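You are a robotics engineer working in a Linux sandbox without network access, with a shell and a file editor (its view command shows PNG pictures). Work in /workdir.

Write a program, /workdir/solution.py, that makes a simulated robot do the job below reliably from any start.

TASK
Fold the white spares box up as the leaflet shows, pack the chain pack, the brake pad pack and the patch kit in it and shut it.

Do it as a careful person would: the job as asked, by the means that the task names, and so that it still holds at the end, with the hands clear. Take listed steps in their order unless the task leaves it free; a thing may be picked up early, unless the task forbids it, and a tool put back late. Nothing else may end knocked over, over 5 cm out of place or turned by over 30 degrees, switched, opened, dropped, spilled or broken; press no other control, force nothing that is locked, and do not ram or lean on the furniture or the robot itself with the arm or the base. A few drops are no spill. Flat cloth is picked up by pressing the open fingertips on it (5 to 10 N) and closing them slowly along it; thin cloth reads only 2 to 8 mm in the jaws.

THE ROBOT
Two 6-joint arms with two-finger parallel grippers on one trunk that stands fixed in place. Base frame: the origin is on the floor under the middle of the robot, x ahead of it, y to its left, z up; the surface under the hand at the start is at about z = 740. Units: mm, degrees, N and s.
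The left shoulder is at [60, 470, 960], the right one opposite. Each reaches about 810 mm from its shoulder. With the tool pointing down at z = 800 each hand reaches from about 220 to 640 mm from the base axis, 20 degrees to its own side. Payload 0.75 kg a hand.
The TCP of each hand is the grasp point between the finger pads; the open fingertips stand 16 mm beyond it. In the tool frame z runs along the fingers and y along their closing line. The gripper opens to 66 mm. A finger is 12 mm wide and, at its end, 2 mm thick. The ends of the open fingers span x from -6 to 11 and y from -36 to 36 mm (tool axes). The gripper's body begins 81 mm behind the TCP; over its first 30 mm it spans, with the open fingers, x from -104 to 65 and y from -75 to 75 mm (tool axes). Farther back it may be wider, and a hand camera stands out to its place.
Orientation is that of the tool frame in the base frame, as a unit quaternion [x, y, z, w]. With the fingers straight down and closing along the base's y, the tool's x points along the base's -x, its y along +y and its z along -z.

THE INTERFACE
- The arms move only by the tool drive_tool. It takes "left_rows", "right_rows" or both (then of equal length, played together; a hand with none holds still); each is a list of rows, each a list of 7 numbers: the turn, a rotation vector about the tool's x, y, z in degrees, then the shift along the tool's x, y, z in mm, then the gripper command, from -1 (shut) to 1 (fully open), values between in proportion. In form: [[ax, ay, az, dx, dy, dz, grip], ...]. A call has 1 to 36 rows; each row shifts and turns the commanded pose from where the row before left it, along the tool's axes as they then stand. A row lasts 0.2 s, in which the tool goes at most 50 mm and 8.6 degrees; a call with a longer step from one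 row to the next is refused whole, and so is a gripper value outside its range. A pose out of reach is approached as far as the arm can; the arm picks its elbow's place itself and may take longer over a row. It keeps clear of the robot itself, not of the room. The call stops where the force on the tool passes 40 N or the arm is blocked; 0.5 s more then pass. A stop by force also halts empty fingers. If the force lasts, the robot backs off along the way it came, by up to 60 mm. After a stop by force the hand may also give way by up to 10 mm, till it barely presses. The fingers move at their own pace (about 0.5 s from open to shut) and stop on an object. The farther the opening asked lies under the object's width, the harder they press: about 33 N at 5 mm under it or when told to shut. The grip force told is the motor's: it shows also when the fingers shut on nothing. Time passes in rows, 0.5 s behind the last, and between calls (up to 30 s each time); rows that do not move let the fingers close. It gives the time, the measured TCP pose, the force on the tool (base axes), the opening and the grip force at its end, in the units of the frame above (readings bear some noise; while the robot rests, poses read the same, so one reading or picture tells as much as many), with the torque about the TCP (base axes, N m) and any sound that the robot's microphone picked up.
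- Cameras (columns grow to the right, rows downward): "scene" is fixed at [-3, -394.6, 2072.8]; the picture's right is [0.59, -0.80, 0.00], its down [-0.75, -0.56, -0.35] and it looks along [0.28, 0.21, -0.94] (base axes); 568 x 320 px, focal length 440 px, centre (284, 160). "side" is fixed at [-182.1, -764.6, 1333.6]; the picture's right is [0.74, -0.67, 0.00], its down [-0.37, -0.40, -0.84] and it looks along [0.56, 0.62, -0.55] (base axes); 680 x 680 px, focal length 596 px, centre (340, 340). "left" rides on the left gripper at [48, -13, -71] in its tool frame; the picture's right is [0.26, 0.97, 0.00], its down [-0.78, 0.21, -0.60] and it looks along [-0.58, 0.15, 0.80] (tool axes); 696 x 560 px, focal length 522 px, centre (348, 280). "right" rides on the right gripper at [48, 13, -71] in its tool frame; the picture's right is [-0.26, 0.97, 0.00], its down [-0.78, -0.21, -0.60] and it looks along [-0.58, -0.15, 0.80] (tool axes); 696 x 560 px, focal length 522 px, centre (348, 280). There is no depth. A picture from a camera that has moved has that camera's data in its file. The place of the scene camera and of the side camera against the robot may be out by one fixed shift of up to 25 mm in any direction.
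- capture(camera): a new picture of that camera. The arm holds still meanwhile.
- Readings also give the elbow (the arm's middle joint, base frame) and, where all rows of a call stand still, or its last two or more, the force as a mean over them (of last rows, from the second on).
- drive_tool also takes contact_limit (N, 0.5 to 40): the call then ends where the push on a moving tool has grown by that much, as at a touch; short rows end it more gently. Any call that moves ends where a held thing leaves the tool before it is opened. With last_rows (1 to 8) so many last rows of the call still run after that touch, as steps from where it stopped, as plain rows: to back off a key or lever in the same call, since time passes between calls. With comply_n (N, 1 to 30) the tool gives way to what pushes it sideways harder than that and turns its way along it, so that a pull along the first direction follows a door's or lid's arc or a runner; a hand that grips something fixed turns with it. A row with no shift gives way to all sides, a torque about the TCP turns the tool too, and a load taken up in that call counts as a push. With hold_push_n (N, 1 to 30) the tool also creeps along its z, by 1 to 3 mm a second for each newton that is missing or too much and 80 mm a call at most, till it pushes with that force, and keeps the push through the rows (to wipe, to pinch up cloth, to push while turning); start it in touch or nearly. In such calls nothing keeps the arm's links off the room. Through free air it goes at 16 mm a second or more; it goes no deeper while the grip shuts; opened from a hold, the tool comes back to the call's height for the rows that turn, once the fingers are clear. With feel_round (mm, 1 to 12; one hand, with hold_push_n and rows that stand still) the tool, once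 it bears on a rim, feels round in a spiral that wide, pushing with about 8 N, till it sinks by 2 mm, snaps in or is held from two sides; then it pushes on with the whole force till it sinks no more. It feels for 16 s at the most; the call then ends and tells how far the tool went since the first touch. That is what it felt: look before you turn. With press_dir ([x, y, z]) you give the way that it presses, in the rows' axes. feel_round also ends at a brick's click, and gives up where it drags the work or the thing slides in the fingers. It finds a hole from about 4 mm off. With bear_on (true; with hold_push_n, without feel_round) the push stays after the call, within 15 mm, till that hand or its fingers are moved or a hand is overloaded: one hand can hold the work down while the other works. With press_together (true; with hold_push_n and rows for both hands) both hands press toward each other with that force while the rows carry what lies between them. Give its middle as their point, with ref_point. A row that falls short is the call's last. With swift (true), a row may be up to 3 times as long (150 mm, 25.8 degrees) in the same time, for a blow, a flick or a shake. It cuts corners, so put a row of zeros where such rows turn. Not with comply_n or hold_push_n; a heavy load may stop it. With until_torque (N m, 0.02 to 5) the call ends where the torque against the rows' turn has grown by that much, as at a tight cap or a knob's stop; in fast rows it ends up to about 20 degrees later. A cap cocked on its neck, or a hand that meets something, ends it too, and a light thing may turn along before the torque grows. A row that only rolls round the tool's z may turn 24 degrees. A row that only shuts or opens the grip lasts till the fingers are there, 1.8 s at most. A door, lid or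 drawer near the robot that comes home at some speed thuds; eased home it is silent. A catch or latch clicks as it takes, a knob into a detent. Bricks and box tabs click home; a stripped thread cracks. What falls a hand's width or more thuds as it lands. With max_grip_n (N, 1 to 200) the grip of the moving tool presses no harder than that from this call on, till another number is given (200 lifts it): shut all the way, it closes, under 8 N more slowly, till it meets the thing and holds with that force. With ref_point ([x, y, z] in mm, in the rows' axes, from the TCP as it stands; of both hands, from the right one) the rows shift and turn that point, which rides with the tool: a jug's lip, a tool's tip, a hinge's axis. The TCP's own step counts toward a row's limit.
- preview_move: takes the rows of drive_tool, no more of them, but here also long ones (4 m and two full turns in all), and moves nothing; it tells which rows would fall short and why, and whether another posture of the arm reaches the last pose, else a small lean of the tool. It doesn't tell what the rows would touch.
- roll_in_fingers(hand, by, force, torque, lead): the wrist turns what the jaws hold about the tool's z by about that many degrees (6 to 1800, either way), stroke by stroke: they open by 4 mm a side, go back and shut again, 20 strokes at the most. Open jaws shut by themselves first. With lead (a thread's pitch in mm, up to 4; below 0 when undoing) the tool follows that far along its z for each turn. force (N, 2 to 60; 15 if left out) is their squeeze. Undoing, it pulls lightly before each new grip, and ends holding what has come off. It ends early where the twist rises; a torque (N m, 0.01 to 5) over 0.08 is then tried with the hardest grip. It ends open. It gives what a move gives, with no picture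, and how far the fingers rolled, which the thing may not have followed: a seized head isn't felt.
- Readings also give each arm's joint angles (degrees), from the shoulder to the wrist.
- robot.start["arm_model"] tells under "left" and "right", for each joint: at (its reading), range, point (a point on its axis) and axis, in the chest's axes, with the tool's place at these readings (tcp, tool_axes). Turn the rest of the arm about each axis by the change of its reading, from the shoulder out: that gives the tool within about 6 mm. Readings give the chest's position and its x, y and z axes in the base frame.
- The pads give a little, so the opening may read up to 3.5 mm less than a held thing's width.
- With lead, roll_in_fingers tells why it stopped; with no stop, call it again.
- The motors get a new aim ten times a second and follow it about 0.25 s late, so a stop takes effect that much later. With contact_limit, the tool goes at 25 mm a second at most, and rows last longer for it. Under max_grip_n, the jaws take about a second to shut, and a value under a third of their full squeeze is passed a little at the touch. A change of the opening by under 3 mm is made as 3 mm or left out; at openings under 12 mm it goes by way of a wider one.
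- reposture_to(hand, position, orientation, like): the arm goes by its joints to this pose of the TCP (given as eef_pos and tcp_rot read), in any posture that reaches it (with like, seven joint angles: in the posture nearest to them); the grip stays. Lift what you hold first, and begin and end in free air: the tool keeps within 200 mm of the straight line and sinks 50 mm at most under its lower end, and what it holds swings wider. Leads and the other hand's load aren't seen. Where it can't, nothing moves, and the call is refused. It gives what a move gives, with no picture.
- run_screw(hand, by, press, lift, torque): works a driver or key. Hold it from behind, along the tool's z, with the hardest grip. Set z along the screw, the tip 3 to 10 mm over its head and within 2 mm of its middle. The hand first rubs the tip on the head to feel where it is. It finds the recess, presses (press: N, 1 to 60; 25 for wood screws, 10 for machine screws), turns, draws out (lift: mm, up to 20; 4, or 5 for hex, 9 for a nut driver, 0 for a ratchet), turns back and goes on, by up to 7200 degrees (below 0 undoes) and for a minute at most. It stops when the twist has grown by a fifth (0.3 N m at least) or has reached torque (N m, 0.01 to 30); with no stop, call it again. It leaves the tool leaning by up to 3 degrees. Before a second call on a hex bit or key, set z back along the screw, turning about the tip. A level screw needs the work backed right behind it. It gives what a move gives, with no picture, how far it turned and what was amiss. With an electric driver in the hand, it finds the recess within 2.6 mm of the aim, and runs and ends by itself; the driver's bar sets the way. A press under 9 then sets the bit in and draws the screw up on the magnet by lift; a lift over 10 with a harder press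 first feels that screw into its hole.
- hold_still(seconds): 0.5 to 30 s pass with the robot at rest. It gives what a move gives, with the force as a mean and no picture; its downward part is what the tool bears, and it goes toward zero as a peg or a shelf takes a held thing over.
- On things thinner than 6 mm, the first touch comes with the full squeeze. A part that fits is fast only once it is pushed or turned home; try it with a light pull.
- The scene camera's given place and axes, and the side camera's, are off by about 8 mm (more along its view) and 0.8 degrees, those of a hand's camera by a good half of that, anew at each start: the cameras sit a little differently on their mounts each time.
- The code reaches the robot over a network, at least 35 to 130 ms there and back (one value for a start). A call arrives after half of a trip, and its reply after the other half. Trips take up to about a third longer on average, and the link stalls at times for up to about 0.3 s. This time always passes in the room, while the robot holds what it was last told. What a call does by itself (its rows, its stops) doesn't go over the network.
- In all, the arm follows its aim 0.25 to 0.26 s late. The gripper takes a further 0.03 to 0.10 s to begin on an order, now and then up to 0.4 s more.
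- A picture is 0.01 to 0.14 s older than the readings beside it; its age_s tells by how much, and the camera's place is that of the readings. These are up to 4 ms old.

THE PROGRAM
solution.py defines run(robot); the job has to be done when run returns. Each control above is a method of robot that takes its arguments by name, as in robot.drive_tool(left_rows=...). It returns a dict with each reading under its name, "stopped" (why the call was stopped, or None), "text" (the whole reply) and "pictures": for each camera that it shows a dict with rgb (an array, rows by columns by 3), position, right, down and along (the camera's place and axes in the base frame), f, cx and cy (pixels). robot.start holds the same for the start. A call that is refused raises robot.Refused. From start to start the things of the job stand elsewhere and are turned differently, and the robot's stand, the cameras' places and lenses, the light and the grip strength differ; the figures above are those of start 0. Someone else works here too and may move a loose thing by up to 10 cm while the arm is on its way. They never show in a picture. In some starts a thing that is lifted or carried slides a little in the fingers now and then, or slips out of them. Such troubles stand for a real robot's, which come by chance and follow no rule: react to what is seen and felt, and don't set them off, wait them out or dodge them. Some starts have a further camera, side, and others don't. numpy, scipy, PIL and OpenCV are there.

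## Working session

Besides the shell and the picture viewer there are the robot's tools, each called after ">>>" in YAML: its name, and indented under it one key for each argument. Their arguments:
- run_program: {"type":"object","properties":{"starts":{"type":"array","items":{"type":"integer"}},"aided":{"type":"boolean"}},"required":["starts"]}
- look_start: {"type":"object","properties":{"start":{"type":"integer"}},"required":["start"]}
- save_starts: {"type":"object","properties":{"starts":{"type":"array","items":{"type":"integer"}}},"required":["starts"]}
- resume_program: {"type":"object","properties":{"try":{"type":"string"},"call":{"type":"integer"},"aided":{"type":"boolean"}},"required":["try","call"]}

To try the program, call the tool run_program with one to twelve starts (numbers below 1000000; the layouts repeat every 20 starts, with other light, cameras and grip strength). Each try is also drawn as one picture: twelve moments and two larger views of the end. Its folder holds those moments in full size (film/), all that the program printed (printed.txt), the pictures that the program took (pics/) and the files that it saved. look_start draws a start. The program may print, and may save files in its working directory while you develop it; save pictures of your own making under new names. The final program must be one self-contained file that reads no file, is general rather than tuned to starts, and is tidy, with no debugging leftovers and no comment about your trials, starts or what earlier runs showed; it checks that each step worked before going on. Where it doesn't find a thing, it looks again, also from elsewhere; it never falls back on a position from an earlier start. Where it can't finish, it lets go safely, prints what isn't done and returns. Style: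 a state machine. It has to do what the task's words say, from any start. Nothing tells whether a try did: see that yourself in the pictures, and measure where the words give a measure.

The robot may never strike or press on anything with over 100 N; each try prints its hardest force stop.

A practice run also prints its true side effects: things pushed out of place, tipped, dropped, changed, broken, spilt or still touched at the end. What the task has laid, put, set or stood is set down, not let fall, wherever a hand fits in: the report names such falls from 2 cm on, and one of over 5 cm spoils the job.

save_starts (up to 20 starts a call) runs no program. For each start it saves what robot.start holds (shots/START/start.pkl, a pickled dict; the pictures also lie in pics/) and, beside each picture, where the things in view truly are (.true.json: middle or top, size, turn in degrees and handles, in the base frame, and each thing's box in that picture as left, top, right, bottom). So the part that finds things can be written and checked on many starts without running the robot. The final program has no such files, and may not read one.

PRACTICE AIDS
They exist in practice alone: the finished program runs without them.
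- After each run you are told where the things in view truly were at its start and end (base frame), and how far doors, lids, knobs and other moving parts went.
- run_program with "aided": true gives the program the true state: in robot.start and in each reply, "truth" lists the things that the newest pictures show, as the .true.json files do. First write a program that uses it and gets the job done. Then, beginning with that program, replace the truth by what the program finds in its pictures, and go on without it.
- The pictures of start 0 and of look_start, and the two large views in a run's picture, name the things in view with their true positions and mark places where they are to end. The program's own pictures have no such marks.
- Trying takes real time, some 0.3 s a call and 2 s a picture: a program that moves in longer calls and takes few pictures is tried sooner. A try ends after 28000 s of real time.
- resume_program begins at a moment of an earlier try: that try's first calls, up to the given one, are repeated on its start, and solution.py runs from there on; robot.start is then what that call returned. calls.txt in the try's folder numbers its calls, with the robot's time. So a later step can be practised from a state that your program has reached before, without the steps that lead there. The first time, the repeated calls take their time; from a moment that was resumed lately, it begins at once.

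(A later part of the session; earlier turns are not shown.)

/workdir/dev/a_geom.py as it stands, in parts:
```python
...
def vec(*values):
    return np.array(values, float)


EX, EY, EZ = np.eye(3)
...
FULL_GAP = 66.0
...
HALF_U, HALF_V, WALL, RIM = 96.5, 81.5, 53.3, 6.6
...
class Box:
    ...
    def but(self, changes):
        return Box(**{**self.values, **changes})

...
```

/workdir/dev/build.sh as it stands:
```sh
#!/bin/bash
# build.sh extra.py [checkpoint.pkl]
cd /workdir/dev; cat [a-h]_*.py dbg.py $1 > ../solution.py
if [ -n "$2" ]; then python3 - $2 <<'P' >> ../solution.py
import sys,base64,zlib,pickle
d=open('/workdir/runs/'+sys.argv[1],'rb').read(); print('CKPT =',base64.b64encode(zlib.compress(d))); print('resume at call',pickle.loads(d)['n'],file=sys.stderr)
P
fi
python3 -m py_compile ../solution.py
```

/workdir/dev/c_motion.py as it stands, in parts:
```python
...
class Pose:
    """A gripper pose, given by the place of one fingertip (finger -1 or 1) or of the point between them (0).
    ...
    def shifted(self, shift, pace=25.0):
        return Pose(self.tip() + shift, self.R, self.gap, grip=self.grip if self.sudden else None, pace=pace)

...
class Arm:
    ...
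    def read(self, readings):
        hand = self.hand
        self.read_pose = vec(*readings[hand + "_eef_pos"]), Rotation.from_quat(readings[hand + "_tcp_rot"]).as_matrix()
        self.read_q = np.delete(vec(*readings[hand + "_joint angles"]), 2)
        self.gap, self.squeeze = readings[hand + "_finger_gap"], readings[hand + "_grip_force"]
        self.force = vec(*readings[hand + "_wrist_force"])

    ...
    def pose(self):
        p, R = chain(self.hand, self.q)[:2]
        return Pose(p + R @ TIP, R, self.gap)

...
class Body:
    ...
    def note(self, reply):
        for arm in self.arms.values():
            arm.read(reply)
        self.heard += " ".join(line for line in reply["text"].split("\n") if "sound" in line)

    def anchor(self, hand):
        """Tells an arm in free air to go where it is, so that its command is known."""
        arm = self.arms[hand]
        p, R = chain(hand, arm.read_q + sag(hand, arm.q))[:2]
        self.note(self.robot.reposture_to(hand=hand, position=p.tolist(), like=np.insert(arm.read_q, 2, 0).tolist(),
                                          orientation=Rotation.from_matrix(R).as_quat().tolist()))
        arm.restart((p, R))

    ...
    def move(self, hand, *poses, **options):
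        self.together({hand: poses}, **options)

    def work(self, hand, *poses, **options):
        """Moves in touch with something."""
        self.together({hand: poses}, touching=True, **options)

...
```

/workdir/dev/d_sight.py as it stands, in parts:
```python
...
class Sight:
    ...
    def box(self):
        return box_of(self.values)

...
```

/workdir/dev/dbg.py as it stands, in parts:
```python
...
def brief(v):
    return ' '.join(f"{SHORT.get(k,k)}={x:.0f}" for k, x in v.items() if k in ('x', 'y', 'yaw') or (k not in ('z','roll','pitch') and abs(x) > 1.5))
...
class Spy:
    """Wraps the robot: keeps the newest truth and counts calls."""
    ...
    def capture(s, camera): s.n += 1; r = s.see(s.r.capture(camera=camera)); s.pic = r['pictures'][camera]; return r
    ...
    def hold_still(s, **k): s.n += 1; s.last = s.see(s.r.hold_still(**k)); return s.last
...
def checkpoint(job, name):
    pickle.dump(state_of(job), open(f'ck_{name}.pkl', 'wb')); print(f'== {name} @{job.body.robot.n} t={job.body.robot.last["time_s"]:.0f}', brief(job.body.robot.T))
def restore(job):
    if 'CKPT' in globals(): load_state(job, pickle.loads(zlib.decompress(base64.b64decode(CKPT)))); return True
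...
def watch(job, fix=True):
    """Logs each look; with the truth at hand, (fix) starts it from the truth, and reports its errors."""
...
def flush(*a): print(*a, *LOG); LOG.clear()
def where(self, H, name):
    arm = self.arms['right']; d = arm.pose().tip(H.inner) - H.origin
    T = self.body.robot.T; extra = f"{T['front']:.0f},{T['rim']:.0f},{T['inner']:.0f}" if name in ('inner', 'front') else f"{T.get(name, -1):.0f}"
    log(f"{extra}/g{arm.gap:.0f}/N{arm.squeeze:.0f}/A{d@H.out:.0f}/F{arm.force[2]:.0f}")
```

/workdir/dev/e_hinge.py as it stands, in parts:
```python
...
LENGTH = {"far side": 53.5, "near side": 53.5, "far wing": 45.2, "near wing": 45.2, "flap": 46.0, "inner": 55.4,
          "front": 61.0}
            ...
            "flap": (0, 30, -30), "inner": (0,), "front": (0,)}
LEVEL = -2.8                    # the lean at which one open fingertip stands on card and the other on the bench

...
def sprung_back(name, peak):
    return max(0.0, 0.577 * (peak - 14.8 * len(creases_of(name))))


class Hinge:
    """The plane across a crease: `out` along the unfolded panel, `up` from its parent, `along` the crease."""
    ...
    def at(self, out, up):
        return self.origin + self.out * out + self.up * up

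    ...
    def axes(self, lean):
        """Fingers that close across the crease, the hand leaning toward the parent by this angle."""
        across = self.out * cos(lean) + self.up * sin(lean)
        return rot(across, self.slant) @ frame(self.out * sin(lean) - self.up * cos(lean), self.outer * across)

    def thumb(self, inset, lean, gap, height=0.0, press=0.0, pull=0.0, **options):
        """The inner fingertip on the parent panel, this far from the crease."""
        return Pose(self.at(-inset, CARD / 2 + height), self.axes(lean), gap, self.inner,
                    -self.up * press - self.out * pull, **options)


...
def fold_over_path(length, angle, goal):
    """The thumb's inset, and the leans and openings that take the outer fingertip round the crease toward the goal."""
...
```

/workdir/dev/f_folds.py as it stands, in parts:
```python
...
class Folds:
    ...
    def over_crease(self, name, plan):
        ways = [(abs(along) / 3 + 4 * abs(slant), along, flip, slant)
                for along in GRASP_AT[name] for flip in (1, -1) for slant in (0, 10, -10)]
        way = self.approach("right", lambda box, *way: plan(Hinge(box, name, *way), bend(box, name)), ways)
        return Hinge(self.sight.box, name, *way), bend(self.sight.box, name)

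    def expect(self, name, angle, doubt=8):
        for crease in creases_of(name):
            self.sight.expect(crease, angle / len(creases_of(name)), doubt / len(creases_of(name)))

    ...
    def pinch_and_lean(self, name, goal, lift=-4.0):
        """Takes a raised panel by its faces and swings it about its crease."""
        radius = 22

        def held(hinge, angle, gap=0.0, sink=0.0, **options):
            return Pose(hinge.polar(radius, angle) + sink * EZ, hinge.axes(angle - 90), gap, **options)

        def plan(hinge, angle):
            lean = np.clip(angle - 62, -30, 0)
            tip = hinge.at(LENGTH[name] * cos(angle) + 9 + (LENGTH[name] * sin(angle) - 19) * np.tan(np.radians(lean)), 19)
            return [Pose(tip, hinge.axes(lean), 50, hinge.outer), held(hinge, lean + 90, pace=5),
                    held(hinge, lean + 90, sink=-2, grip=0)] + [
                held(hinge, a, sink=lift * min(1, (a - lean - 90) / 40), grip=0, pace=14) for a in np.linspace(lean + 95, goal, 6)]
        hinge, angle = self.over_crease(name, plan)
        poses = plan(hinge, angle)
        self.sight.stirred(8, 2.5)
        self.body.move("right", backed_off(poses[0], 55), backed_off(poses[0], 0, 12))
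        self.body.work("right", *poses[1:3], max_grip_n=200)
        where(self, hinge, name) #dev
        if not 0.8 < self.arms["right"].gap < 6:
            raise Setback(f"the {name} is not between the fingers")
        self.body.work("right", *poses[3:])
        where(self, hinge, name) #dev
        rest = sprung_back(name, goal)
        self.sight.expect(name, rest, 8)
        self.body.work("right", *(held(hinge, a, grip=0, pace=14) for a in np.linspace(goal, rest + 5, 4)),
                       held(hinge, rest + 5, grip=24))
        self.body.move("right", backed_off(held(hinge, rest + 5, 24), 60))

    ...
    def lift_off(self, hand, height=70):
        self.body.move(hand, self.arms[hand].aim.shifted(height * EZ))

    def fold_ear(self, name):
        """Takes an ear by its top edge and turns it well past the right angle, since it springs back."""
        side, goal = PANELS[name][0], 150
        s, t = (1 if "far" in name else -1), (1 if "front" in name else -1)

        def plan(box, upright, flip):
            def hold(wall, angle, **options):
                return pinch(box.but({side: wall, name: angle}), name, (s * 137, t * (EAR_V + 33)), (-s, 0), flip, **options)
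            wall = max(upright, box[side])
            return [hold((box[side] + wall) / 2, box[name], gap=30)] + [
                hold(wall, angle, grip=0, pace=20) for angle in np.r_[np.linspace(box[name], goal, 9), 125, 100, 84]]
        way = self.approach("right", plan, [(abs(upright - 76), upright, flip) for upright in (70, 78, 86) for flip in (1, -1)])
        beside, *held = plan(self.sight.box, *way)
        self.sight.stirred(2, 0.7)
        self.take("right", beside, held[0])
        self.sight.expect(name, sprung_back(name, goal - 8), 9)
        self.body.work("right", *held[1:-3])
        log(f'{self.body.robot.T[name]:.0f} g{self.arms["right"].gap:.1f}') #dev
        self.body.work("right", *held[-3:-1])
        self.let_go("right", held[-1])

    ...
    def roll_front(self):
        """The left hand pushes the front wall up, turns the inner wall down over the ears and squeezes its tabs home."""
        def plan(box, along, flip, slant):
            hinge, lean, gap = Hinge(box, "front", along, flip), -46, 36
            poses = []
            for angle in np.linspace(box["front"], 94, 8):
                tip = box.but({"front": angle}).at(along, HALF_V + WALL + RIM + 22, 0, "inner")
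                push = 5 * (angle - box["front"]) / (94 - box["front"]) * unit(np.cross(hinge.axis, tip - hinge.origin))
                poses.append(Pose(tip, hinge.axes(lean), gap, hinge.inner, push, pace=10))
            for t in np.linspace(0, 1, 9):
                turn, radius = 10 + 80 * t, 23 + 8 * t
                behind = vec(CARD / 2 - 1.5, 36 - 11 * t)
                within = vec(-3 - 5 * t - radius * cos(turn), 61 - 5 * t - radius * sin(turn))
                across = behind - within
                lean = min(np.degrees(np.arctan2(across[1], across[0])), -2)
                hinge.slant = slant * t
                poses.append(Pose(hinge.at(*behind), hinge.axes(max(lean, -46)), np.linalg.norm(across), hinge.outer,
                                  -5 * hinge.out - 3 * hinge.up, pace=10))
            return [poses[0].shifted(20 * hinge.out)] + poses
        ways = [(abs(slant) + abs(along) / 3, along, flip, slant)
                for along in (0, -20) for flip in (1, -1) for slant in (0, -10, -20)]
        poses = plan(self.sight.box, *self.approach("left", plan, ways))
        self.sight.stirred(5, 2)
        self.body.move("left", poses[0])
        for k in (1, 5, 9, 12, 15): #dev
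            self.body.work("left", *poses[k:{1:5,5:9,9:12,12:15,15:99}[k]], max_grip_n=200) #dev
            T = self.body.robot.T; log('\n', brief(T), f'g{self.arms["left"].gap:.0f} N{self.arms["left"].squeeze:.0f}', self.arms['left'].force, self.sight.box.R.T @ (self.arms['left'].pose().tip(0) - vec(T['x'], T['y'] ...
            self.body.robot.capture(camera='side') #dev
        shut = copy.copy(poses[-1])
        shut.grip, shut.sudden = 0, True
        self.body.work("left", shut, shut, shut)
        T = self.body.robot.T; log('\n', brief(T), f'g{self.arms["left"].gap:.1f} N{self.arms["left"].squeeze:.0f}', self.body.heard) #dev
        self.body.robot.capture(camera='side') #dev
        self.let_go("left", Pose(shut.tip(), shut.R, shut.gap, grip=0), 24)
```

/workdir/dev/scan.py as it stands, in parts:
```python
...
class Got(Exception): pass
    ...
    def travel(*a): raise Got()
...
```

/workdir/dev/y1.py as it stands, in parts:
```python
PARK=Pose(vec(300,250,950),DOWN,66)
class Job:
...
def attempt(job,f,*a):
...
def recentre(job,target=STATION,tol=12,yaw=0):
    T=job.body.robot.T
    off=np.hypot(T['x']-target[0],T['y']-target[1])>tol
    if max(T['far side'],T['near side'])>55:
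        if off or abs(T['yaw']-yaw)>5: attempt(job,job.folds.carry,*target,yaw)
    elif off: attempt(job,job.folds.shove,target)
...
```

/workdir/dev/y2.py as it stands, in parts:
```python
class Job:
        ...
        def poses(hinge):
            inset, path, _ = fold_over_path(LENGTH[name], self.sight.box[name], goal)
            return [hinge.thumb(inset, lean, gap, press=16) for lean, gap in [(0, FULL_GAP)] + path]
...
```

```bash
cd /workdir/runs/035_start0; cat > /workdir/dev/crops.py <<'E'
"""crops.py run camera first last x0 y0 x1 y1 scale cols -> /tmp/a.png"""
import sys,glob
from PIL import Image,ImageDraw
run,cam,a,b=sys.argv[1:5]; box=tuple(map(int,sys.argv[5:9])); sc=float(sys.argv[9]); cols=int(sys.argv[10])
fs=sorted(glob.glob(f'/workdir/runs/{run}/pics/*{cam}.png'))[int(a):(int(b) or None)]
ims=[Image.open(f).convert('RGB').crop(box) for f in fs]; ims=[i.resize((int(i.width*sc),int(i.height*sc)),Image.LANCZOS) for i in ims]
w,h=ims[0].size; W=Image.new('RGB',(w*cols,h*((len(ims)+cols-1)//cols)))
for k,i in enumerate(ims): ImageDraw.Draw(i).text((3,3),fs[k].split('/')[-1],fill=(255,255,0)); W.paste(i,(k%cols*w,k//cols*h))
W.save('/tmp/a.png')
E
ls pics | grep png | tail -12; python3 /workdir/dev/crops.py 035_start0 side -7 0 230 230 430 400 2 4
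```

```text
214_right.png
220_right.png
227_right.png
234_right.png
238_left.png
241_side.png
243_side.png
245_side.png
247_side.png
249_side.png
252_side.png
258_side.png
```

View /tmp/a.png

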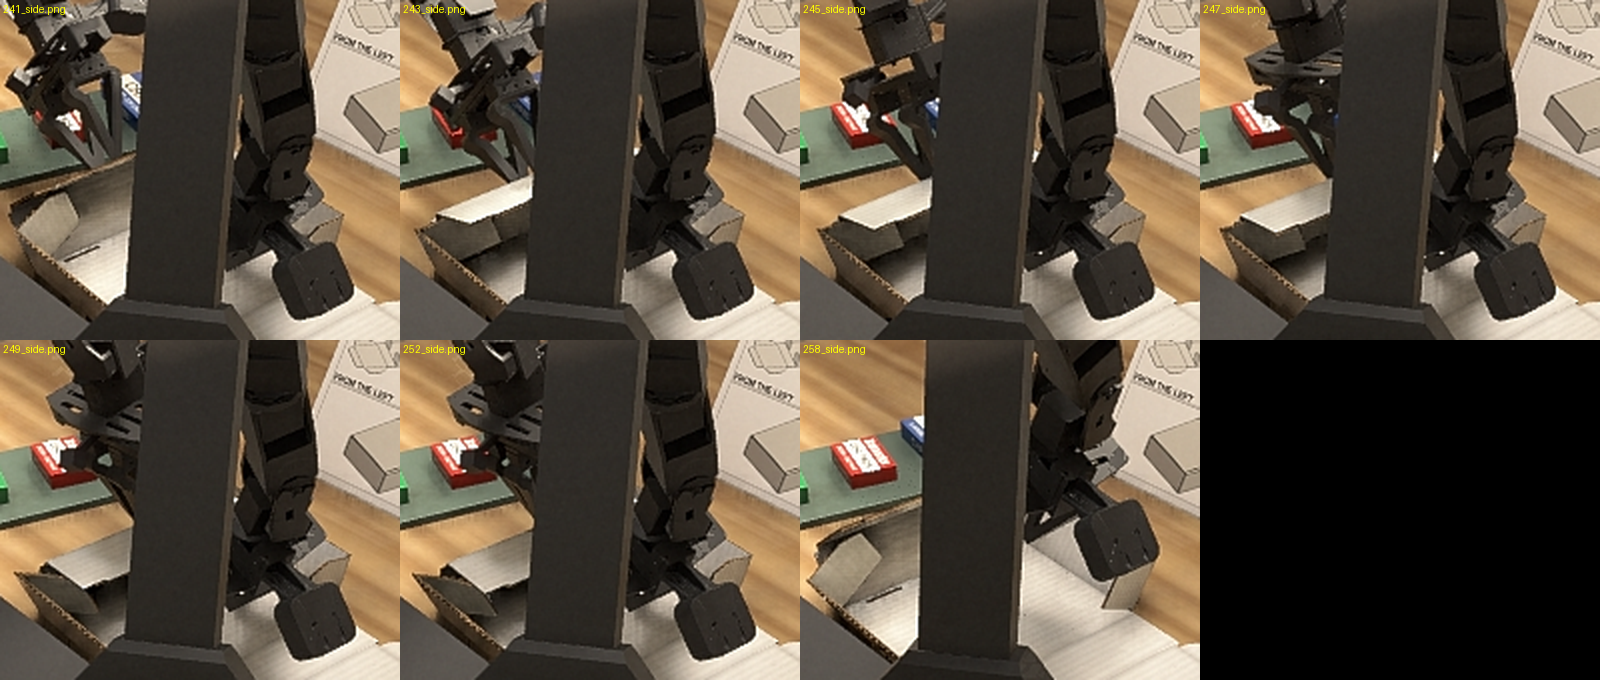

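```bash
cd /workdir/dev; python3 - <<'E'
s=open('f_folds.py').read()
a=s.index("            hinge, lean, gap = Hinge(box"); b=s.index("            return [poses[0].shifted(20 * hinge.out)]")
s=s[:a]+'''            hinge, steepest, poses = Hinge(box, "front", along, flip), -46, []
            for t in np.linspace(0, 1, 8):
                tip = box.but({"front": box["front"] + (82 - box["front"]) * t}).at(along, HALF_V + WALL + RIM + 22, 0, "inner")
                poses.append(Pose(tip, hinge.axes(steepest), 34, hinge.inner, -t * (2 * hinge.out + 2 * hinge.up), pace=10))
            for t in np.linspace(0, 1, 10)[1:]:
                rolled = box.but({"front": 83 + 5 * t, "rim": box["rim"] + (80 - box["rim"]) * t ** 2,
                                  "inner": box["inner"] + (100 - box["inner"]) * t + 110 * t * (1 - t)})
                behind = rolled.at(along, HALF_V + 37 - 12 * t, 0, "front")
                across = behind - rolled.at(along, HALF_V + WALL + RIM + 22 + 8 * t, 0, "inner")
                hinge.slant, lean = slant * t, np.degrees(np.arctan2(across @ hinge.up, across @ hinge.out))
                poses.append(Pose(behind, hinge.axes(np.clip(lean, steepest, -2)), np.linalg.norm(across), hinge.outer,
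                                  -2 * hinge.out - 7 * hinge.up, pace=10))
'''+s[b:]
s=s.replace("for k in (1, 5, 9, 12, 15): #dev","for k in (1, 9, 11, 13, 15): #dev").replace("{1:5,5:9,9:12,12:15,15:99}","{1:9,9:11,11:13,13:15,15:99}")
open('f_folds.py','w').write(s)
E
cat y0.py > y1.py; cat >> y1.py <<'E'
def run(robot):
    job=Job(Spy(robot)); watch(job); r=job.body.robot; F=job.folds; T=r.T
    restore(job); T=r.T
    try: F.roll_front()
    finally: flush()
    F.lift_off('left'); F.lift_off('right'); job.body.travel('left',PARK,900)
    r.capture(camera='side')
    checkpoint(job,'rolled')
E
./build.sh y1.py 035_start0/ck_front.pkl
```

```text
resume at call 193
```

>>> resume_program:
  try: "035_start0"
  call: 193
  aided: true

```text
start 0: the program crashed; ended at 480 s after 14 calls; force stops 1, the hardest at 40 N; side effects: spares box is still touched; spares box inner is still touched; picture: runs/036_start0/film.png
truly, at the start (base frame, mm): white spares box middle [374.0, -262.0, 741.0], turned -176.0 degrees; chain pack middle [496.0, 101.0, 759.0], turned -104.0 degrees; white spares box inside top [374.0, -264.0, 743.0], turned -176.0 degrees; brake pad pack middle [411.0, 125.0, 758.0], turned -108.0 degrees; patch kit middle [329.0, 148.0, 758.0], turned -111.0 degrees; spares board middle [411.0, 125.0, 744.0], turned -106.0 degrees; white spares box front wall middle [367.0, -154.0, 741.0], turned to -0.0 degrees (shut 90.0, open 0.0); white spares box left side middle [497.0, -254.0, 741.0], turned to 0.0 degrees (shut 90.0, open 0.0); white spares box back wall middle [381.0, -370.0, 741.0], turned to -0.0 degrees (shut 90.0, open 0.0); white spares box right side middle [251.0, -271.0, 741.0], turned to 0.0 degrees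 (shut 90.0, open 0.0); white spares box wall top middle [365.0, -124.0, 741.0], turned to -0.0 degrees (shut 90.0, open 0.0); white spares box inner wall middle [363.0, -95.0, 741.0], turned to -0.0 degrees (shut 90.0, open 0.0); white spares box left front ear middle [489.0, -146.0, 741.0], turned to -0.0 degrees (shut 90.0, open 0.0); white spares box left back ear middle [504.0, -361.0, 741.0], turned to 0.0 degrees (shut 90.0, open 0.0); white spares box right front ear middle [244.0, -163.0, 741.0], turned to -0.0 degrees (shut 90.0, open 0.0); white spares box right back ear middle [259.0, -378.0, 741.0], turned to 0.0 degrees (shut 90.0, open 0.0)
truly, at the end (base frame, mm): white spares box middle [347.0, -138.0, 741.0], turned 177.0 degrees; chain pack middle [496.0, 101.0, 759.0], turned -104.0 degrees; white spares box inside top [347.0, -140.0, 743.0], turned 177.0 degrees; brake pad pack middle [411.0, 125.0, 758.0], turned -108.0 degrees; patch kit middle [329.0, 148.0, 758.0], turned -111.0 degrees; white spares box wall top middle [350.0, -69.0, 797.0], turned to 15.1 degrees (shut 90.0, open 0.0); white spares box inner wall middle [349.0, -97.0, 800.0], turned to 61.4 degrees (shut 90.0, open 0.0); white spares box front wall middle [350.0, -62.0, 768.0], turned to 101.9 degrees (shut 90.0, open 0.0); white spares box back wall middle [341.0, -247.0, 742.0], turned to 0.0 degrees (shut 90.0, open 0.0); white spares box right back ear middle [264.0, -220.0, 776.0], turned to 75.0 degrees (shut 90.0, open 0.0); white spares box left front ear middle [437.0, -87.0, 773.0], turned to 140.6 degrees (shut 90.0, open 0.0); white spares box left back ear middle [421.0, -228.0, 776.0], turned to 75.4 degrees (shut 90.0, open 0.0); white spares box right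 front ear middle [262.0, -79.0, 773.0], turned to 140.5 degrees (shut 90.0, open 0.0); white spares box right side middle [241.0, -133.0, 767.0], turned to 70.3 degrees (shut 90.0, open 0.0); white spares box left side middle [452.0, -144.0, 767.0], turned to 70.2 degrees (shut 90.0, open 0.0); white spares box lid middle [336.0, -349.0, 742.0], turned to -0.0 degrees (shut 90.0, open 0.0)
truly, parts that move: white spares box front wall turns from 90 (shut) to 0 (open) degrees: -0 at the start, -0 to 101.9 on the way, 101.9 at the end; white spares box left side turns from 90 (shut) to 0 (open) degrees: 0 at the start, 0 to 79 on the way, 70.2 at the end; white spares box back wall turns from 90 (shut) to 0 (open) degrees: -0 at the start, -0 to -0 on the way, 0 at the end; white spares box right side turns from 90 (shut) to 0 (open) degrees: 0 at the start, 0 to 75.2 on the way, 70.3 at the end; white spares box wall top turns from 90 (shut) to 0 (open) degrees: -0 at the start, -0 to 19 on the way, 15.1 at the end; white spares box inner wall turns from 90 (shut) to 0 (open) degrees: -0 at the start, -0 to 80.9 on the way, 61.4 at the end; white spares box left front ear turns from 90 (shut) to 0 (open) degrees: -0 at the start, -0 to 140.8 on the way, 140.6 at the end; white spares box left back ear turns from 90 (shut) to 0 (open) degrees: 0 at the start, 0 to 75.6 on the way, 75.4 at the end
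[106 0 1 -10 ] 
 x=346 y=-138 yaw=-3 front=87 FS=71 NS=70 rim=9 inner=64 FFE=96 FBE=75 NFE=98 NBE=75 g33 N0 [-3.1  8.2 10.6] [ 1.9 72.7 68.3] 
 x=346 y=-138 yaw=-3 front=95 FS=74 NS=73 rim=9 inner=64 FFE=109 FBE=75 NFE=111 NBE=75 g33 N6 [-1.9  4.1 12.1] [ 1.7 66.3 56.1] 
 x=346 y=-138 yaw=-3 front=96 FS=74 NS=74 rim=10 inner=66 FFE=111 FBE=75 NFE=113 NBE=75 g28 N9 [-5.3 13.2 21.5] [ 2.8 65.8 59.4] 
 x=346 y=-138 yaw=-3 front=96 FS=75 NS=75 rim=15 inner=64 FFE=114 FBE=75 NFE=116 NBE=75 g24 N17 [-7.7 17.1 24.7] [ 3.5 65.8 60.5] 
 x=347 y=-138 yaw=-3 front=100 FS=74 NS=74 rim=19 inner=61 FFE=135 FBE=75 NFE=136 NBE=75 g12 N6 [-6.8 14.6 26.6] [ 4.3 65.  62.9]
Traceback (most recent call last):
  File "solution.py", line 1273, in run
    try: F.roll_front()
         ~~~~~~~~~~~~^^
  File "solution.py", line 1137, in roll_front
    self.body.work("left", shut, shut, shut)
    ~~~~~~~~~~~~~~^^^^^^^^^^^^^^^^^^^^^^^^^^
  File "solution.py", line 705, in work
    self.together({hand: poses}, touching=True, **options)
    ~~~~~~~~~~~~~^^^^^^^^^^^^^^^^^^^^^^^^^^^^^^^^^^^^^^^^^
  File "solution.py", line 698, in together
    self.play(steps, aims, touching, options)
    ~~~~~~~~~^^^^^^^^^^^^^^^^^^^^^^^^^^^^^^^^
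  File "solution.py", line 685, in play
    raise Setback(reply["stopped"] or "a pose is out of reach")
<run_path>.Setback: stopped in row 2 (right hand): the force on the tool passed its limit at 40 N (the readings are from after the stop); the commanded pose is now the measured one
```

```bash
cd /workdir/runs; for r in 01[3-9]_start0 02[0-6]_start*; do echo "== $r"; grep -iE "1[2-7][0-9]" $r/printed.txt | grep -iE "side|FS|NS|LS|RS" | cut -c1-220 | head -6; done 2>/dev/null | head -70; cat ../dev/e7.py
```

```text
== 013_start0
   BOX [373.0, -261.0, 742.0] -176.0 0 {'left side': 1.5}
== 014_start0
   BOX [373.0, -260.0, 742.0] -175.0 0 {'left side': 3.5}
   BOX [370.0, -261.0, 742.0] -175.0 0 {'left side': 5.3}
== 015_start0
== 016_start0
== 019_start0
   BOX [369.0, -262.0, 742.0] -176.0 0 {'left side': 1.3}
   BOX [353.0, -264.0, 742.0] -175.0 0 {'left side': 5.2}
   BOX [345.0, -264.0, 742.0] -175.0 0 {'left side': 13.1}
== 020_start0
   BOX [345.0, -264.0, 742.0] -175.0 0 {'left side': 13.1}
   BOX [338.0, -263.0, 742.0] -175.0 0 {'left side': 26.9}
   BOX [335.0, -260.0, 742.0] -174.0 0 {'left side': 27.4}
== 021_start0
   BOX [335.0, -260.0, 742.0] -174.0 0 {'left side': 27.4}
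== 022_start0
== 022_start3
== 023_start0
== 024_start0
== 024_start3
== 025_start0
== 025_start3
== 026_start0
== 026_start3
def run(robot):
    b=Bot(robot); B=BoxFrame(b.truth(['right']))
    def R(phi): return rot(B.v,-phi)@B.R@rz(90)@DOWN
    def st(p,**kw):
        b.go(right=p,quiet=True,**kw); T=b.truth(show=False); L=b.last
        s.append(f"{T['left side']['now']}/g{L['right_finger_gap']:.0f}/N{L['right_grip_force']:.0f}/Fx{L['right_wrist_force'][0]:.0f}/Fz{L['right_wrist_force'][2]:.0f}/T{L['right_wrist_torque'][1]:.2f}/x{T['']['centre'][0]:.0f}/t{T['']['tilt']}")
        return T['left side']['now']
    c=lambda a:np.cos(np.radians(a)); n=lambda a:np.sin(np.radians(a))
    def P(phi,r,dz=0): return B(96.5+r*c(phi),0,1.5+r*n(phi)+dz)
    s=[]; robot_cam=lambda:robot.capture(camera='side')
    tip=P(27,24)+R(-30)@A(0,-11,0)
    b.go(right=W(tip-R(-30)[:,2]*50,R(-30),40),quiet=True); b.truth(['right'],show=False)
    st(W(tip,R(-30),40,v=8),max_grip_n=200)
    st([W(P(27,24)+R(-30)@A(0,-11,0),R(-30),22)]+[W(P(27+33*t,24-2*t,-3*t)+R(-30)@A(0,-10*(1-t),0),R(-30),20*(1-t)) for t in np.arange(1,9)/8])
    st([W(P(60,22,-3),R(-30),0)]*2)
    for phi in (75,90,105,120,135,142,120,100,80,70):
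        p0=60 if phi==75 else last
        st([W(P(a,22,-4),R(a-90),0,w=4) for a in np.linspace(p0,phi,5)[1:]]); last=phi
        if phi==142: b.truth(['side','right'],show=False)
    st([W(P(70,22,0),R(-20),30)]*2)
    st(W(P(70,80,0),R(-20),30))
    print(*s)
```

```bash
cd /workdir/runs; for r in 021_start0 022_start0 022_start3 023_start0 024_start0 024_start3 025_start0 025_start3 026_start0 026_start3; do echo "== $r"; grep -E "1[2-7][0-9](\.[0-9])?/" $r/printed.txt | cut -c1-420 | head -4; done; grep -n "150\|160\|170" ../dev/x[123].py | cut -c1-200
```

```text
== 021_start0
27.4/g40/N0/Fx10/Fz-2/T0.01/x335/t0 55.2/g3/N33/Fx6/Fz6/T0.28/x333/t0 55.8/g2/N33/Fx5/Fz6/T0.27/x333/t0 69.8/g3/N33/Fx2/Fz8/T0.57/x333/t0 85.3/g3/N33/Fx-1/Fz10/T0.46/x336/t0 105.3/g2/N33/Fx0/Fz9/T0.22/x343/t0 121.1/g2/N33/Fx1/Fz4/T0.07/x345/t0 136.1/g2/N33/Fx-2/Fz10/T0.08/x347/t0 140.2/g2/N33/Fx-1/Fz10/T0.29/x347/t0 122.5/g2/N33/Fx0/Fz2/T-0.07/x348/t0 103.3/g2/N33/Fx-3/Fz11/T-0.18/x347/t0 83.8/g2/N32/Fx0/Fz10/T-0.18/
== 022_start0
== 022_start3
== 023_start0
== 024_start0
== 024_start3
== 025_start0
== 025_start3
== 026_start0
inner -> 68.2 [73,1,0] <54r NOFIT > A-7,2.7 B59,-0.5 | rest -0 sq A-7,2.5 B48,-0.1 g?59 1/g55 40/g52 | rest 15 sq A-7,2.5 B44,-0.1 g?56 15/g52 59/g48 | rest 25 sq A-7,2.8 B41,0.5 g?52 25/g48 77/g41 | rest 36 sq A-14,2.7 B13,1.4 g?3 55/g27 125/g2 lean 127/g2
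== 026_start3
inner -> 67.3 [69,1,0] <42r y+3 flap-22 > A-5,3.5 B61,1.0 | rest -0 sq A-1,3.2 B55,1.4 g?59 0/g57 36/g53 | rest 12 sq A-2,2.9 B51,0.8 g?57 12/g53 53/g50 | rest 22 sq A-3,2.9 B45,1.0 g?53 22/g49 67/g44 | rest 31 sq A-3,2.8 B27,0.9 g?49 50/g30 123/g2 lean 126/g2
../dev/x1.py:7:        body.travel('right',Pose(S.box.at(u,v,170),rot(EZ,spin)@DOWN,66),900)
```

```bash
cd /workdir/runs; for r in 022_start0 023_start0 024_start0 025_start0 025_start3 027_start3 028_start3 029_start3 030_start3; do echo "== $r"; grep -E "^(pinch|fold_|thumb)? ?(far|near) side" $r/printed.txt | cut -c1-330 | tail -4; done; sed -n 1,200p ../dev/y2.py | grep -n "def \|1[4-7][0-9]" | cut -c1-200
```

```text
== 022_start0
far side 76/1.00 e1.1 A-2.6,2.3 B62.1,-0.7 A0.5,2.5 B54.6,0.0 0/g54/N16/F21 1/g20/N3/F23 -> 0.6
near side unreachable
== 023_start0
== 024_start0
== 025_start0
far side [42,-1,0] 75/0.99 e0.7 A-5.0,3.6 B60.0,-0.2 A3.7,2.4 B53.6,-0.1 -0/g50/N16/F18 -0/g9/N4/F27 -> 0.0
near side unreachable
== 025_start3
far side [39,-1,0] 71/0.99 e-1.6 A-4.8,3.4 B60.1,-0.1 A4.0,1.9 B54.2,-0.5 0/g50/N15/F20 7/g46/N14/F17 -0/g6/N2/F22 -> 0.0
near side [35,1,0] 84/0.92 e1.3 A-5.2,4.3 B59.7,0.1 A10.7,2.9 B57.0,0.3 -0/g46/N16/F26 9/g46/N16/F25 13/g46/N15/F26 16/g46/N16/F28 19/g46/N16/F28 22/g46/N15/F30 25/g46/N16/F29 29/g46/N16/F30 -> 8.0
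== 027_start3
far side -> 7.3 [76 0 -1 0 ] | 0/g51/A-3/F15 6/g0/A-7/F18
near side -> 6.4 [40 0 1 0 ] | -0/g58/A-4/F22 6/g22/A-5/F7
== 028_start3
== 029_start3
far side -> 67.3 [58 0 -1 0 ] a41 pk148 125/g26/A-39/F11
far side -> 67.3 [71 0 -1 0 ] a46 pk158 112/g25/A-44/F18
near side -> 0.0 the near side is out of reach
near side -> 0.0 the near side is out of reach
== 030_start3
near side -> -0.0 [43 0 1 0 ] | g?60 0/g50/A7/F29 N0 0/g50/A-5/F17 N0 e2 >0 | g?60 -0/g50/A4/F24 N0 -0/g49/A-3/F20 N0 e4 >0 | g?60 -0/g51/A5/F26 N0 -0/g50/A-4/F17 N0 e6 >0 | g?60 -0/g51/A4/F25 N0 -0/g50/A-4/F19 N0 e8 >-0 | g?60 -0/g51/A4/F27 N0 -0/g49/A-3/F20 N0 e10 >-0
far side -> 0.0 [80 0 -1 0 ] a pose is out of reach
2:    def __init__(s, robot):
4:    def survey(job):
10:            body.travel('right',Pose(S.box.at(u,v,170),rot(EZ,spin)@DOWN,66),900)
13:    def over_crease(self, name, poses):
25:    def where(self,H,name):
29:    def thumb_up(self, name):
52:    def fold_over(self, name, goal):
53:        def poses(hinge):
66:def attempt(job,f,name,*a):
73:def run(robot):
79:        def rep():
```

```bash
cd /workdir/dev; cat y0.py > y1.py; cat >> y1.py <<'E'
def run(robot):
    job=Job(Spy(robot)); watch(job); r=job.body.robot; F=job.folds; T=r.T
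    restore(job); T=r.T; B=job.body; name='far side'
    def plan(hinge, angle):
        inset, path, _ = fold_over_path(LENGTH[name], angle, 180)
        return [hinge.thumb(inset, lean, gap, press=14) for lean, gap in [(0, FULL_GAP)] + path]
    for rep in range(2):
        hinge, angle = F.over_crease(name, plan)
        inset, path, peak = fold_over_path(LENGTH[name], angle, 180); poses=plan(hinge,angle)
        B.move("right", hinge.thumb(inset - 8, 0, FULL_GAP, 70), hinge.thumb(inset - 8, 0, FULL_GAP, 15, pace=15), hinge.thumb(inset, 0, FULL_GAP, 7, pace=6))
        B.work("right", hinge.thumb(inset, 0, FULL_GAP, pace=4), *poses[:9], max_grip_n=200)
        print(inset,peak,len(poses))
        def show(k):
            a=job.arms['right']; d=a.pose().tip(hinge.outer)-vec(T['x'],T['y'],741.5)
            print(k,brief(T),T['tilt'],f'g{a.gap:.0f} N{a.squeeze:.0f}',a.force,'B',round(d@hinge.out-96.5),round(d[2]))
        for k in range(9,len(poses)): B.work('right',poses[k],poses[k]); show(k)
        r.capture(camera='side')
        last=poses[-1]
        for f in (8,16):
            B.work('right',Pose(last.tip(hinge.outer),last.R,last.gap,hinge.outer,-f*EZ-8*EZ)); show(f)
        B.work("right", *(hinge.thumb(inset, lean, gap, press=8) for lean, gap in path[-2:5:-2]), hinge.thumb(inset, 15, FULL_GAP, press=4), hinge.thumb(inset, 5, FULL_GAP, 70))
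        show('end')
E
./build.sh y1.py 032_start0/ck_sides.pkl
```

```text
resume at call 93
```

>>> resume_program:
  try: "032_start0"
  call: 93
  aided: true

```text
start 0: the program ran to its end; ended at 259 s after 29 calls; force stops 0; side effects: none; picture: runs/037_start0/film.png
truly, at the start (base frame, mm): white spares box middle [374.0, -262.0, 741.0], turned -176.0 degrees; chain pack middle [496.0, 101.0, 759.0], turned -104.0 degrees; white spares box inside top [374.0, -264.0, 743.0], turned -176.0 degrees; brake pad pack middle [411.0, 125.0, 758.0], turned -108.0 degrees; patch kit middle [329.0, 148.0, 758.0], turned -111.0 degrees; spares board middle [411.0, 125.0, 744.0], turned -106.0 degrees; white spares box front wall middle [367.0, -154.0, 741.0], turned to -0.0 degrees (shut 90.0, open 0.0); white spares box left side middle [497.0, -254.0, 741.0], turned to 0.0 degrees (shut 90.0, open 0.0); white spares box back wall middle [381.0, -370.0, 741.0], turned to -0.0 degrees (shut 90.0, open 0.0); white spares box right side middle [251.0, -271.0, 741.0], turned to 0.0 degrees (shut 90.0, open 0.0); white spares box wall top middle [365.0, -124.0, 741.0], turned to -0.0 degrees (shut 90.0, open 0.0); white spares box inner wall middle [363.0, -95.0, 741.0], turned to -0.0 degrees (shut 90.0, open 0.0); white spares box left front ear middle [489.0, -146.0, 741.0], turned to -0.0 degrees (shut 90.0, open 0.0); white spares box left back ear middle [504.0, -361.0, 741.0], turned to 0.0 degrees (shut 90.0, open 0.0); white spares box right front ear middle [244.0, -163.0, 741.0], turned to -0.0 degrees (shut 90.0, open 0.0); white spares box right back ear middle [259.0, -378.0, 741.0], turned to 0.0 degrees (shut 90.0,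 open 0.0)
truly, at the end (base frame, mm): white spares box middle [378.0, -224.0, 742.0], turned 178.0 degrees; chain pack middle [496.0, 101.0, 759.0], turned -104.0 degrees; white spares box inside top [378.0, -226.0, 743.0], turned 178.0 degrees; brake pad pack middle [411.0, 125.0, 758.0], turned -108.0 degrees; patch kit middle [329.0, 148.0, 758.0], turned -111.0 degrees; white spares box left side middle [478.0, -227.0, 768.0], turned to 82.6 degrees (shut 90.0, open 0.0); white spares box left front ear middle [482.0, -120.0, 768.0], turned to -1.2 degrees (shut 90.0, open 0.0); white spares box left back ear middle [475.0, -335.0, 768.0], turned to -1.1 degrees (shut 90.0, open 0.0); white spares box front wall middle [382.0, -116.0, 742.0], turned to 0.1 degrees (shut 90.0, open 0.0); white spares box back wall middle [374.0, -332.0, 742.0], turned to 0.0 degrees (shut 90.0, open 0.0); white spares box wall top middle [383.0, -86.0, 742.0], turned to 0.0 degrees (shut 90.0, open 0.0); white spares box right side middle [275.0, -220.0, 767.0], turned to 74.7 degrees (shut 90.0, open 0.0); white spares box inner wall middle [384.0, -57.0, 742.0], turned to -0.0 degrees (shut 90.0, open 0.0); white spares box right front ear middle [278.0, -113.0, 767.0], turned to -1.0 degrees (shut 90.0, open 0.0); box leaflet middle [695.0, -226.0, 873.0], turned -89.0 degrees; white spares box right back ear middle [270.0, -328.0, 767.0], turned to -1.0 degrees (shut 90.0, open 0.0)
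truly, parts that move: white spares box front wall turns from 90 (shut) to 0 (open) degrees: -0 at the start, -0 to 0.5 on the way, 0.1 at the end; white spares box left side turns from 90 (shut) to 0 (open) degrees: 0 at the start, 0 to 141.5 on the way, 82.6 at the end; white spares box back wall turns from 90 (shut) to 0 (open) degrees: -0 at the start, -0.3 to -0 on the way, 0 at the end; white spares box right side turns from 90 (shut) to 0 (open) degrees: 0 at the start, 0 to 75.2 on the way, 74.7 at the end; white spares box wall top turns from 90 (shut) to 0 (open) degrees: -0 at the start, -0 to 0.1 on the way, 0 at the end; white spares box inner wall turns from 90 (shut) to 0 (open) degrees: -0 at the start, -0 to -0 on the way, -0 at the end; white spares box left front ear turns from 90 (shut) to 0 (open) degrees: -0 at the start, -10 to -0 on the way, -1.2 at the end; white spares box left back ear turns from 90 (shut) to 0 (open) degrees: 0 at the start, -10.2 to 0 on the way, -1.1 at the end
49.896163305557906 157.5 15
9 x=404 y=-225 yaw=-1 FS=107 NS=75 0 g51 N0 [6.3 2.8 9.1] B -4 25
10 x=403 y=-225 yaw=-1 FS=113 NS=75 0 g47 N0 [5.2 2.7 8.4] B -8 24
11 x=401 y=-225 yaw=-1 FS=119 NS=75 0 g42 N0 [6.6 2.8 7.9] B -11 22
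12 x=398 y=-226 yaw=-1 FS=123 NS=75 0 g37 N0 [ 0.2 -2.  11.4] B -12 19
13 x=397 y=-226 yaw=-1 FS=132 NS=75 0 g33 N0 [ 0.1 -1.7 14.1] B -13 15
14 x=397 y=-226 yaw=-1 FS=137 NS=75 FFE=-2 FBE=-2 0 g29 N4 [ 1.1 -0.7 13.8] B -13 12
8 x=397 y=-226 yaw=-1 FS=138 NS=75 FFE=-4 FBE=-4 0 g29 N5 [ 4.7 -0.4 13.4] B -13 12
16 x=397 y=-226 yaw=-1 FS=139 NS=75 FFE=-8 FBE=-8 0 g30 N6 [ 9.1  4.2 17.3] B -13 11
end x=391 y=-225 yaw=-1 FS=79 NS=75 0 g66 N0 [-0.6  0.5 -3.4] B 28 74
54.85203757074592 168.75 16
9 x=391 y=-225 yaw=-1 FS=108 NS=75 0 g56 N0 [6.6 3.9 6.5] B -5 25
10 x=389 y=-226 yaw=-1 FS=114 NS=75 0 g51 N0 [6.3 2.  6.9] B -9 23
11 x=389 y=-226 yaw=-1 FS=120 NS=75 0 g47 N0 [ 5.7  2.4 11.2] B -12 22
12 x=387 y=-226 yaw=-1 FS=129 NS=75 0 g42 N0 [-1.3 -3.1 15.7] B -14 19
13 x=387 y=-226 yaw=-1 FS=136 NS=75 FFE=-2 FBE=-2 0 g37 N3 [-0.9 -2.  14.4] B -16 16
14 x=387 y=-226 yaw=-1 FS=138 NS=75 FFE=-4 FBE=-4 0 g35 N3 [ 0.3 -1.6 14.9] B -14 13
15 x=387 y=-226 yaw=-1 FS=139 NS=75 FFE=-6 FBE=-6 0 g31 N4 [-0.1 -2.4 17.3] B -13 12
8 x=387 y=-226 yaw=-1 FS=140 NS=75 FFE=-7 FBE=-8 0 g32 N6 [ 9.8  1.9 19.5] B -14 12
16 x=387 y=-226 yaw=-1 FS=142 NS=75 FFE=-10 FBE=-10 0 g32 N6 [10.4  3.2 23.4] B -14 11
end x=378 y=-224 yaw=-2 FS=83 NS=75 0 g66 N0 [ 0.3  0.6 -2.5] B 22 75
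```

```bash
cd /workdir/dev; cat y0.py > y1.py; cat >> y1.py <<'E'
def run(robot):
    job=Job(Spy(robot)); watch(job); r=job.body.robot; F=job.folds; T=r.T
    restore(job); T=r.T; B=job.body
    for name,wait,cycles in (('near side',20,0),('far side',0,3),('near side',20,0),('far side',0,3)):
        def plan(hinge, angle):
            inset, path, _ = fold_over_path(LENGTH[name], angle, 158)
            return [hinge.thumb(inset, lean, gap, press=14) for lean, gap in [(0, FULL_GAP)] + path]
        try: hinge, angle = F.over_crease(name, plan)
        except Setback as e: print(e); recentre(job,vec(412,-222),5); continue
        inset, path, peak = fold_over_path(LENGTH[name], angle, 158); poses=plan(hinge,angle)
        B.move("right", hinge.thumb(inset - 8, 0, FULL_GAP, 70), hinge.thumb(inset - 8, 0, FULL_GAP, 15, pace=15), hinge.thumb(inset, 0, FULL_GAP, 7, pace=6))
        B.work("right", hinge.thumb(inset, 0, FULL_GAP, pace=4), *poses, poses[-1], max_grip_n=200); out=[T[name]]
        if wait: B.note(r.hold_still(seconds=wait)); r.capture(camera='right'); out.append(T[name])
        for c in range(cycles):
            B.work('right',*poses[-2:4:-2]); out.append(T[name]); B.work('right',*poses[6:],poses[-1]); out.append(T[name])
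        B.work("right", *(hinge.thumb(inset, lean, gap, press=8) for lean, gap in path[-2:5:-2]), hinge.thumb(inset, 15, FULL_GAP, press=4), hinge.thumb(inset, 5, FULL_GAP, 70))
        print(name,wait,cycles,out,'->',brief(T))
    r.hold_still(seconds=30); r.capture(camera='side'); print(brief(T))
E
./build.sh y1.py 032_start0/ck_sides.pkl
```

```text
resume at call 93
```

>>> resume_program:
  try: "032_start0"
  call: 93
  aided: true

```text
start 0: the program ran to its end; ended at 399 s after 41 calls; force stops 0; side effects: none; picture: runs/038_start0/film.png
truly, at the start (base frame, mm): white spares box middle [374.0, -262.0, 741.0], turned -176.0 degrees; chain pack middle [496.0, 101.0, 759.0], turned -104.0 degrees; white spares box inside top [374.0, -264.0, 743.0], turned -176.0 degrees; brake pad pack middle [411.0, 125.0, 758.0], turned -108.0 degrees; patch kit middle [329.0, 148.0, 758.0], turned -111.0 degrees; spares board middle [411.0, 125.0, 744.0], turned -106.0 degrees; white spares box front wall middle [367.0, -154.0, 741.0], turned to -0.0 degrees (shut 90.0, open 0.0); white spares box left side middle [497.0, -254.0, 741.0], turned to 0.0 degrees (shut 90.0, open 0.0); white spares box back wall middle [381.0, -370.0, 741.0], turned to -0.0 degrees (shut 90.0, open 0.0); white spares box right side middle [251.0, -271.0, 741.0], turned to 0.0 degrees (shut 90.0, open 0.0); white spares box wall top middle [365.0, -124.0, 741.0], turned to -0.0 degrees (shut 90.0, open 0.0); white spares box inner wall middle [363.0, -95.0, 741.0], turned to -0.0 degrees (shut 90.0, open 0.0); white spares box left front ear middle [489.0, -146.0, 741.0], turned to -0.0 degrees (shut 90.0, open 0.0); white spares box left back ear middle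 [504.0, -361.0, 741.0], turned to 0.0 degrees (shut 90.0, open 0.0); white spares box right front ear middle [244.0, -163.0, 741.0], turned to -0.0 degrees (shut 90.0, open 0.0); white spares box right back ear middle [259.0, -378.0, 741.0], turned to 0.0 degrees (shut 90.0, open 0.0)
truly, at the end (base frame, mm): white spares box middle [356.0, -225.0, 742.0], turned -180.0 degrees; chain pack middle [496.0, 101.0, 759.0], turned -104.0 degrees; white spares box inside top [356.0, -226.0, 743.0], turned -180.0 degrees; brake pad pack middle [411.0, 125.0, 758.0], turned -108.0 degrees; patch kit middle [329.0, 148.0, 758.0], turned -111.0 degrees; white spares box left side middle [458.0, -224.0, 767.0], turned to 76.5 degrees (shut 90.0, open 0.0); white spares box left front ear middle [458.0, -117.0, 767.0], turned to -1.2 degrees (shut 90.0, open 0.0); white spares box left back ear middle [459.0, -332.0, 767.0], turned to -1.2 degrees (shut 90.0, open 0.0); white spares box front wall middle [355.0, -116.0, 742.0], turned to 0.0 degrees (shut 90.0, open 0.0); white spares box back wall middle [356.0, -333.0, 742.0], turned to -0.0 degrees (shut 90.0, open 0.0); white spares box wall top middle [355.0, -86.0, 742.0], turned to 0.0 degrees (shut 90.0, open 0.0); white spares box right side middle [256.0, -225.0, 768.0], turned to 84.2 degrees (shut 90.0, open 0.0); white spares box inner wall middle [355.0, -57.0, 742.0], turned to -0.0 degrees (shut 90.0, open 0.0); box leaflet middle [695.0, -226.0, 873.0], turned -89.0 degrees; white spares box left lid wing middle [469.0, -439.0, 742.0], turned to 0.1 degrees (shut 90.0, open 0.0); white spares box right front ear middle [256.0, -117.0, 768.0], turned to 0.7 degrees (shut 90.0, open 0.0)
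truly, parts that move: white spares box front wall turns from 90 (shut) to 0 (open) degrees: -0 at the start, -0 to 0.5 on the way, 0 at the end; white spares box left side turns from 90 (shut) to 0 (open) degrees: 0 at the start, 0 to 136.2 on the way, 76.5 at the end; white spares box back wall turns from 90 (shut) to 0 (open) degrees: -0 at the start, -0.3 to -0 on the way, -0 at the end; white spares box right side turns from 90 (shut) to 0 (open) degrees: 0 at the start, 0 to 141.9 on the way, 84.2 at the end; white spares box wall top turns from 90 (shut) to 0 (open) degrees: -0 at the start, -0 to 0.1 on the way, 0 at the end; white spares box inner wall turns from 90 (shut) to 0 (open) degrees: -0 at the start, -0 to -0 on the way, -0 at the end; white spares box left front ear turns from 90 (shut) to 0 (open) degrees: -0 at the start, -2.3 to -0 on the way, -1.2 at the end; white spares box left back ear turns from 90 (shut) to 0 (open) degrees: 0 at the start, -2.3 to 0 on the way, -1.2 at the end
near side 20 0 [139.5, 141.9] -> x=408 y=-224 yaw=-1 FS=73 NS=85
far side 0 3 [136.2, 75.4, 120.7, 75.4, 109.3, 75.4, 102.2] -> x=380 y=-224 yaw=-1 FS=75 NS=84
near side 20 0 [139.3, 141.9] -> x=385 y=-224 yaw=-1 FS=75 NS=85
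far side 0 3 [135.7, 76.6, 116.0, 76.5, 105.6, 76.5, 101.0] -> x=356 y=-225 yaw=0 FS=76 NS=84
x=356 y=-225 yaw=0 FS=76 NS=84
```

```bash
cd /workdir/dev
python3 - <<'E'
s=open('f_folds.py').read()
s=s.replace('''        self.body.work("right", *poses[3:])
        where(self, hinge, name) #dev
        rest = sprung_back(name, goal)
''','''        self.body.work("right", *poses[3:])
        self.body.dwell(14)
        where(self, hinge, name) #dev
        rest = SET_SHARE * goal
''')
s=s.replace('''        self.sight.expect(name, sprung_back(name, goal - 8), 9)
        self.body.work("right", *held[1:-3])
''','''        self.sight.expect(name, 87, 6)
        self.body.work("right", *held[1:-3])
        self.body.dwell(9)
''')
s=s.replace("125, 100, 84]]","125, 105, 90]]").replace("for upright in (70, 78, 86)","for upright in (80, 87)").replace("abs(upright - 76)","abs(upright - 80)")
open('f_folds.py','w').write(s)
s=open('c_motion.py').read()
s=s.replace('''    def anchor(self''','''    def dwell(self, seconds):
        self.note(self.robot.hold_still(seconds=seconds))

    def anchor(self''')
open('c_motion.py','w').write(s)
s=open('e_hinge.py').read()
s=s.replace('''LEVEL = -2.8 ''','''SET_SHARE = 0.6                 # of the angle at which a crease is held for some seconds, this much stays
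LEVEL = -2.8 ''')
open('e_hinge.py','w').write(s)
E
cat y0.py > y1.py; cat >> y1.py <<'E'
def run(robot):
    job=Job(Spy(robot)); watch(job); r=job.body.robot; F=job.folds
    restore(job); T=r.T
    for name in ('near side','far side'): attempt(job,F.pinch_and_lean,name,143)
    recentre(job,vec(370,-246))
    attempt(job,F.hold_down,'left',(0,172),'inner',12,(30,20))
    for name in ('far front ear','near front ear','near back ear','far back ear'): attempt(job,F.fold_ear,name)
    F.lift_off('left'); job.body.travel('left',PARK,900)
    checkpoint(job,'ears')
    for k in range(5):
        if T['rim']+T['inner']<35: attempt(job,F.thumb_stroke,'inner')
    for k in range(2): attempt(job,F.fold_over,'inner',180)
    checkpoint(job,'roll')
    for k in range(4):
        if T['front']<28: attempt(job,F.thumb_stroke,'front')
    recentre(job,vec(345,-134),yaw=-3)
    attempt(job,F.hold_base,-28)
    checkpoint(job,'front')
    try: F.roll_front()
    except Setback as e: print(e); return
    finally: flush()
    F.lift_off('left'); F.lift_off('right'); job.body.travel('left',PARK,900)
    r.capture(camera='side')
    checkpoint(job,'rolled')
E
./build.sh y1.py 032_start0/ck_sides.pkl
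```

```text
resume at call 93
```

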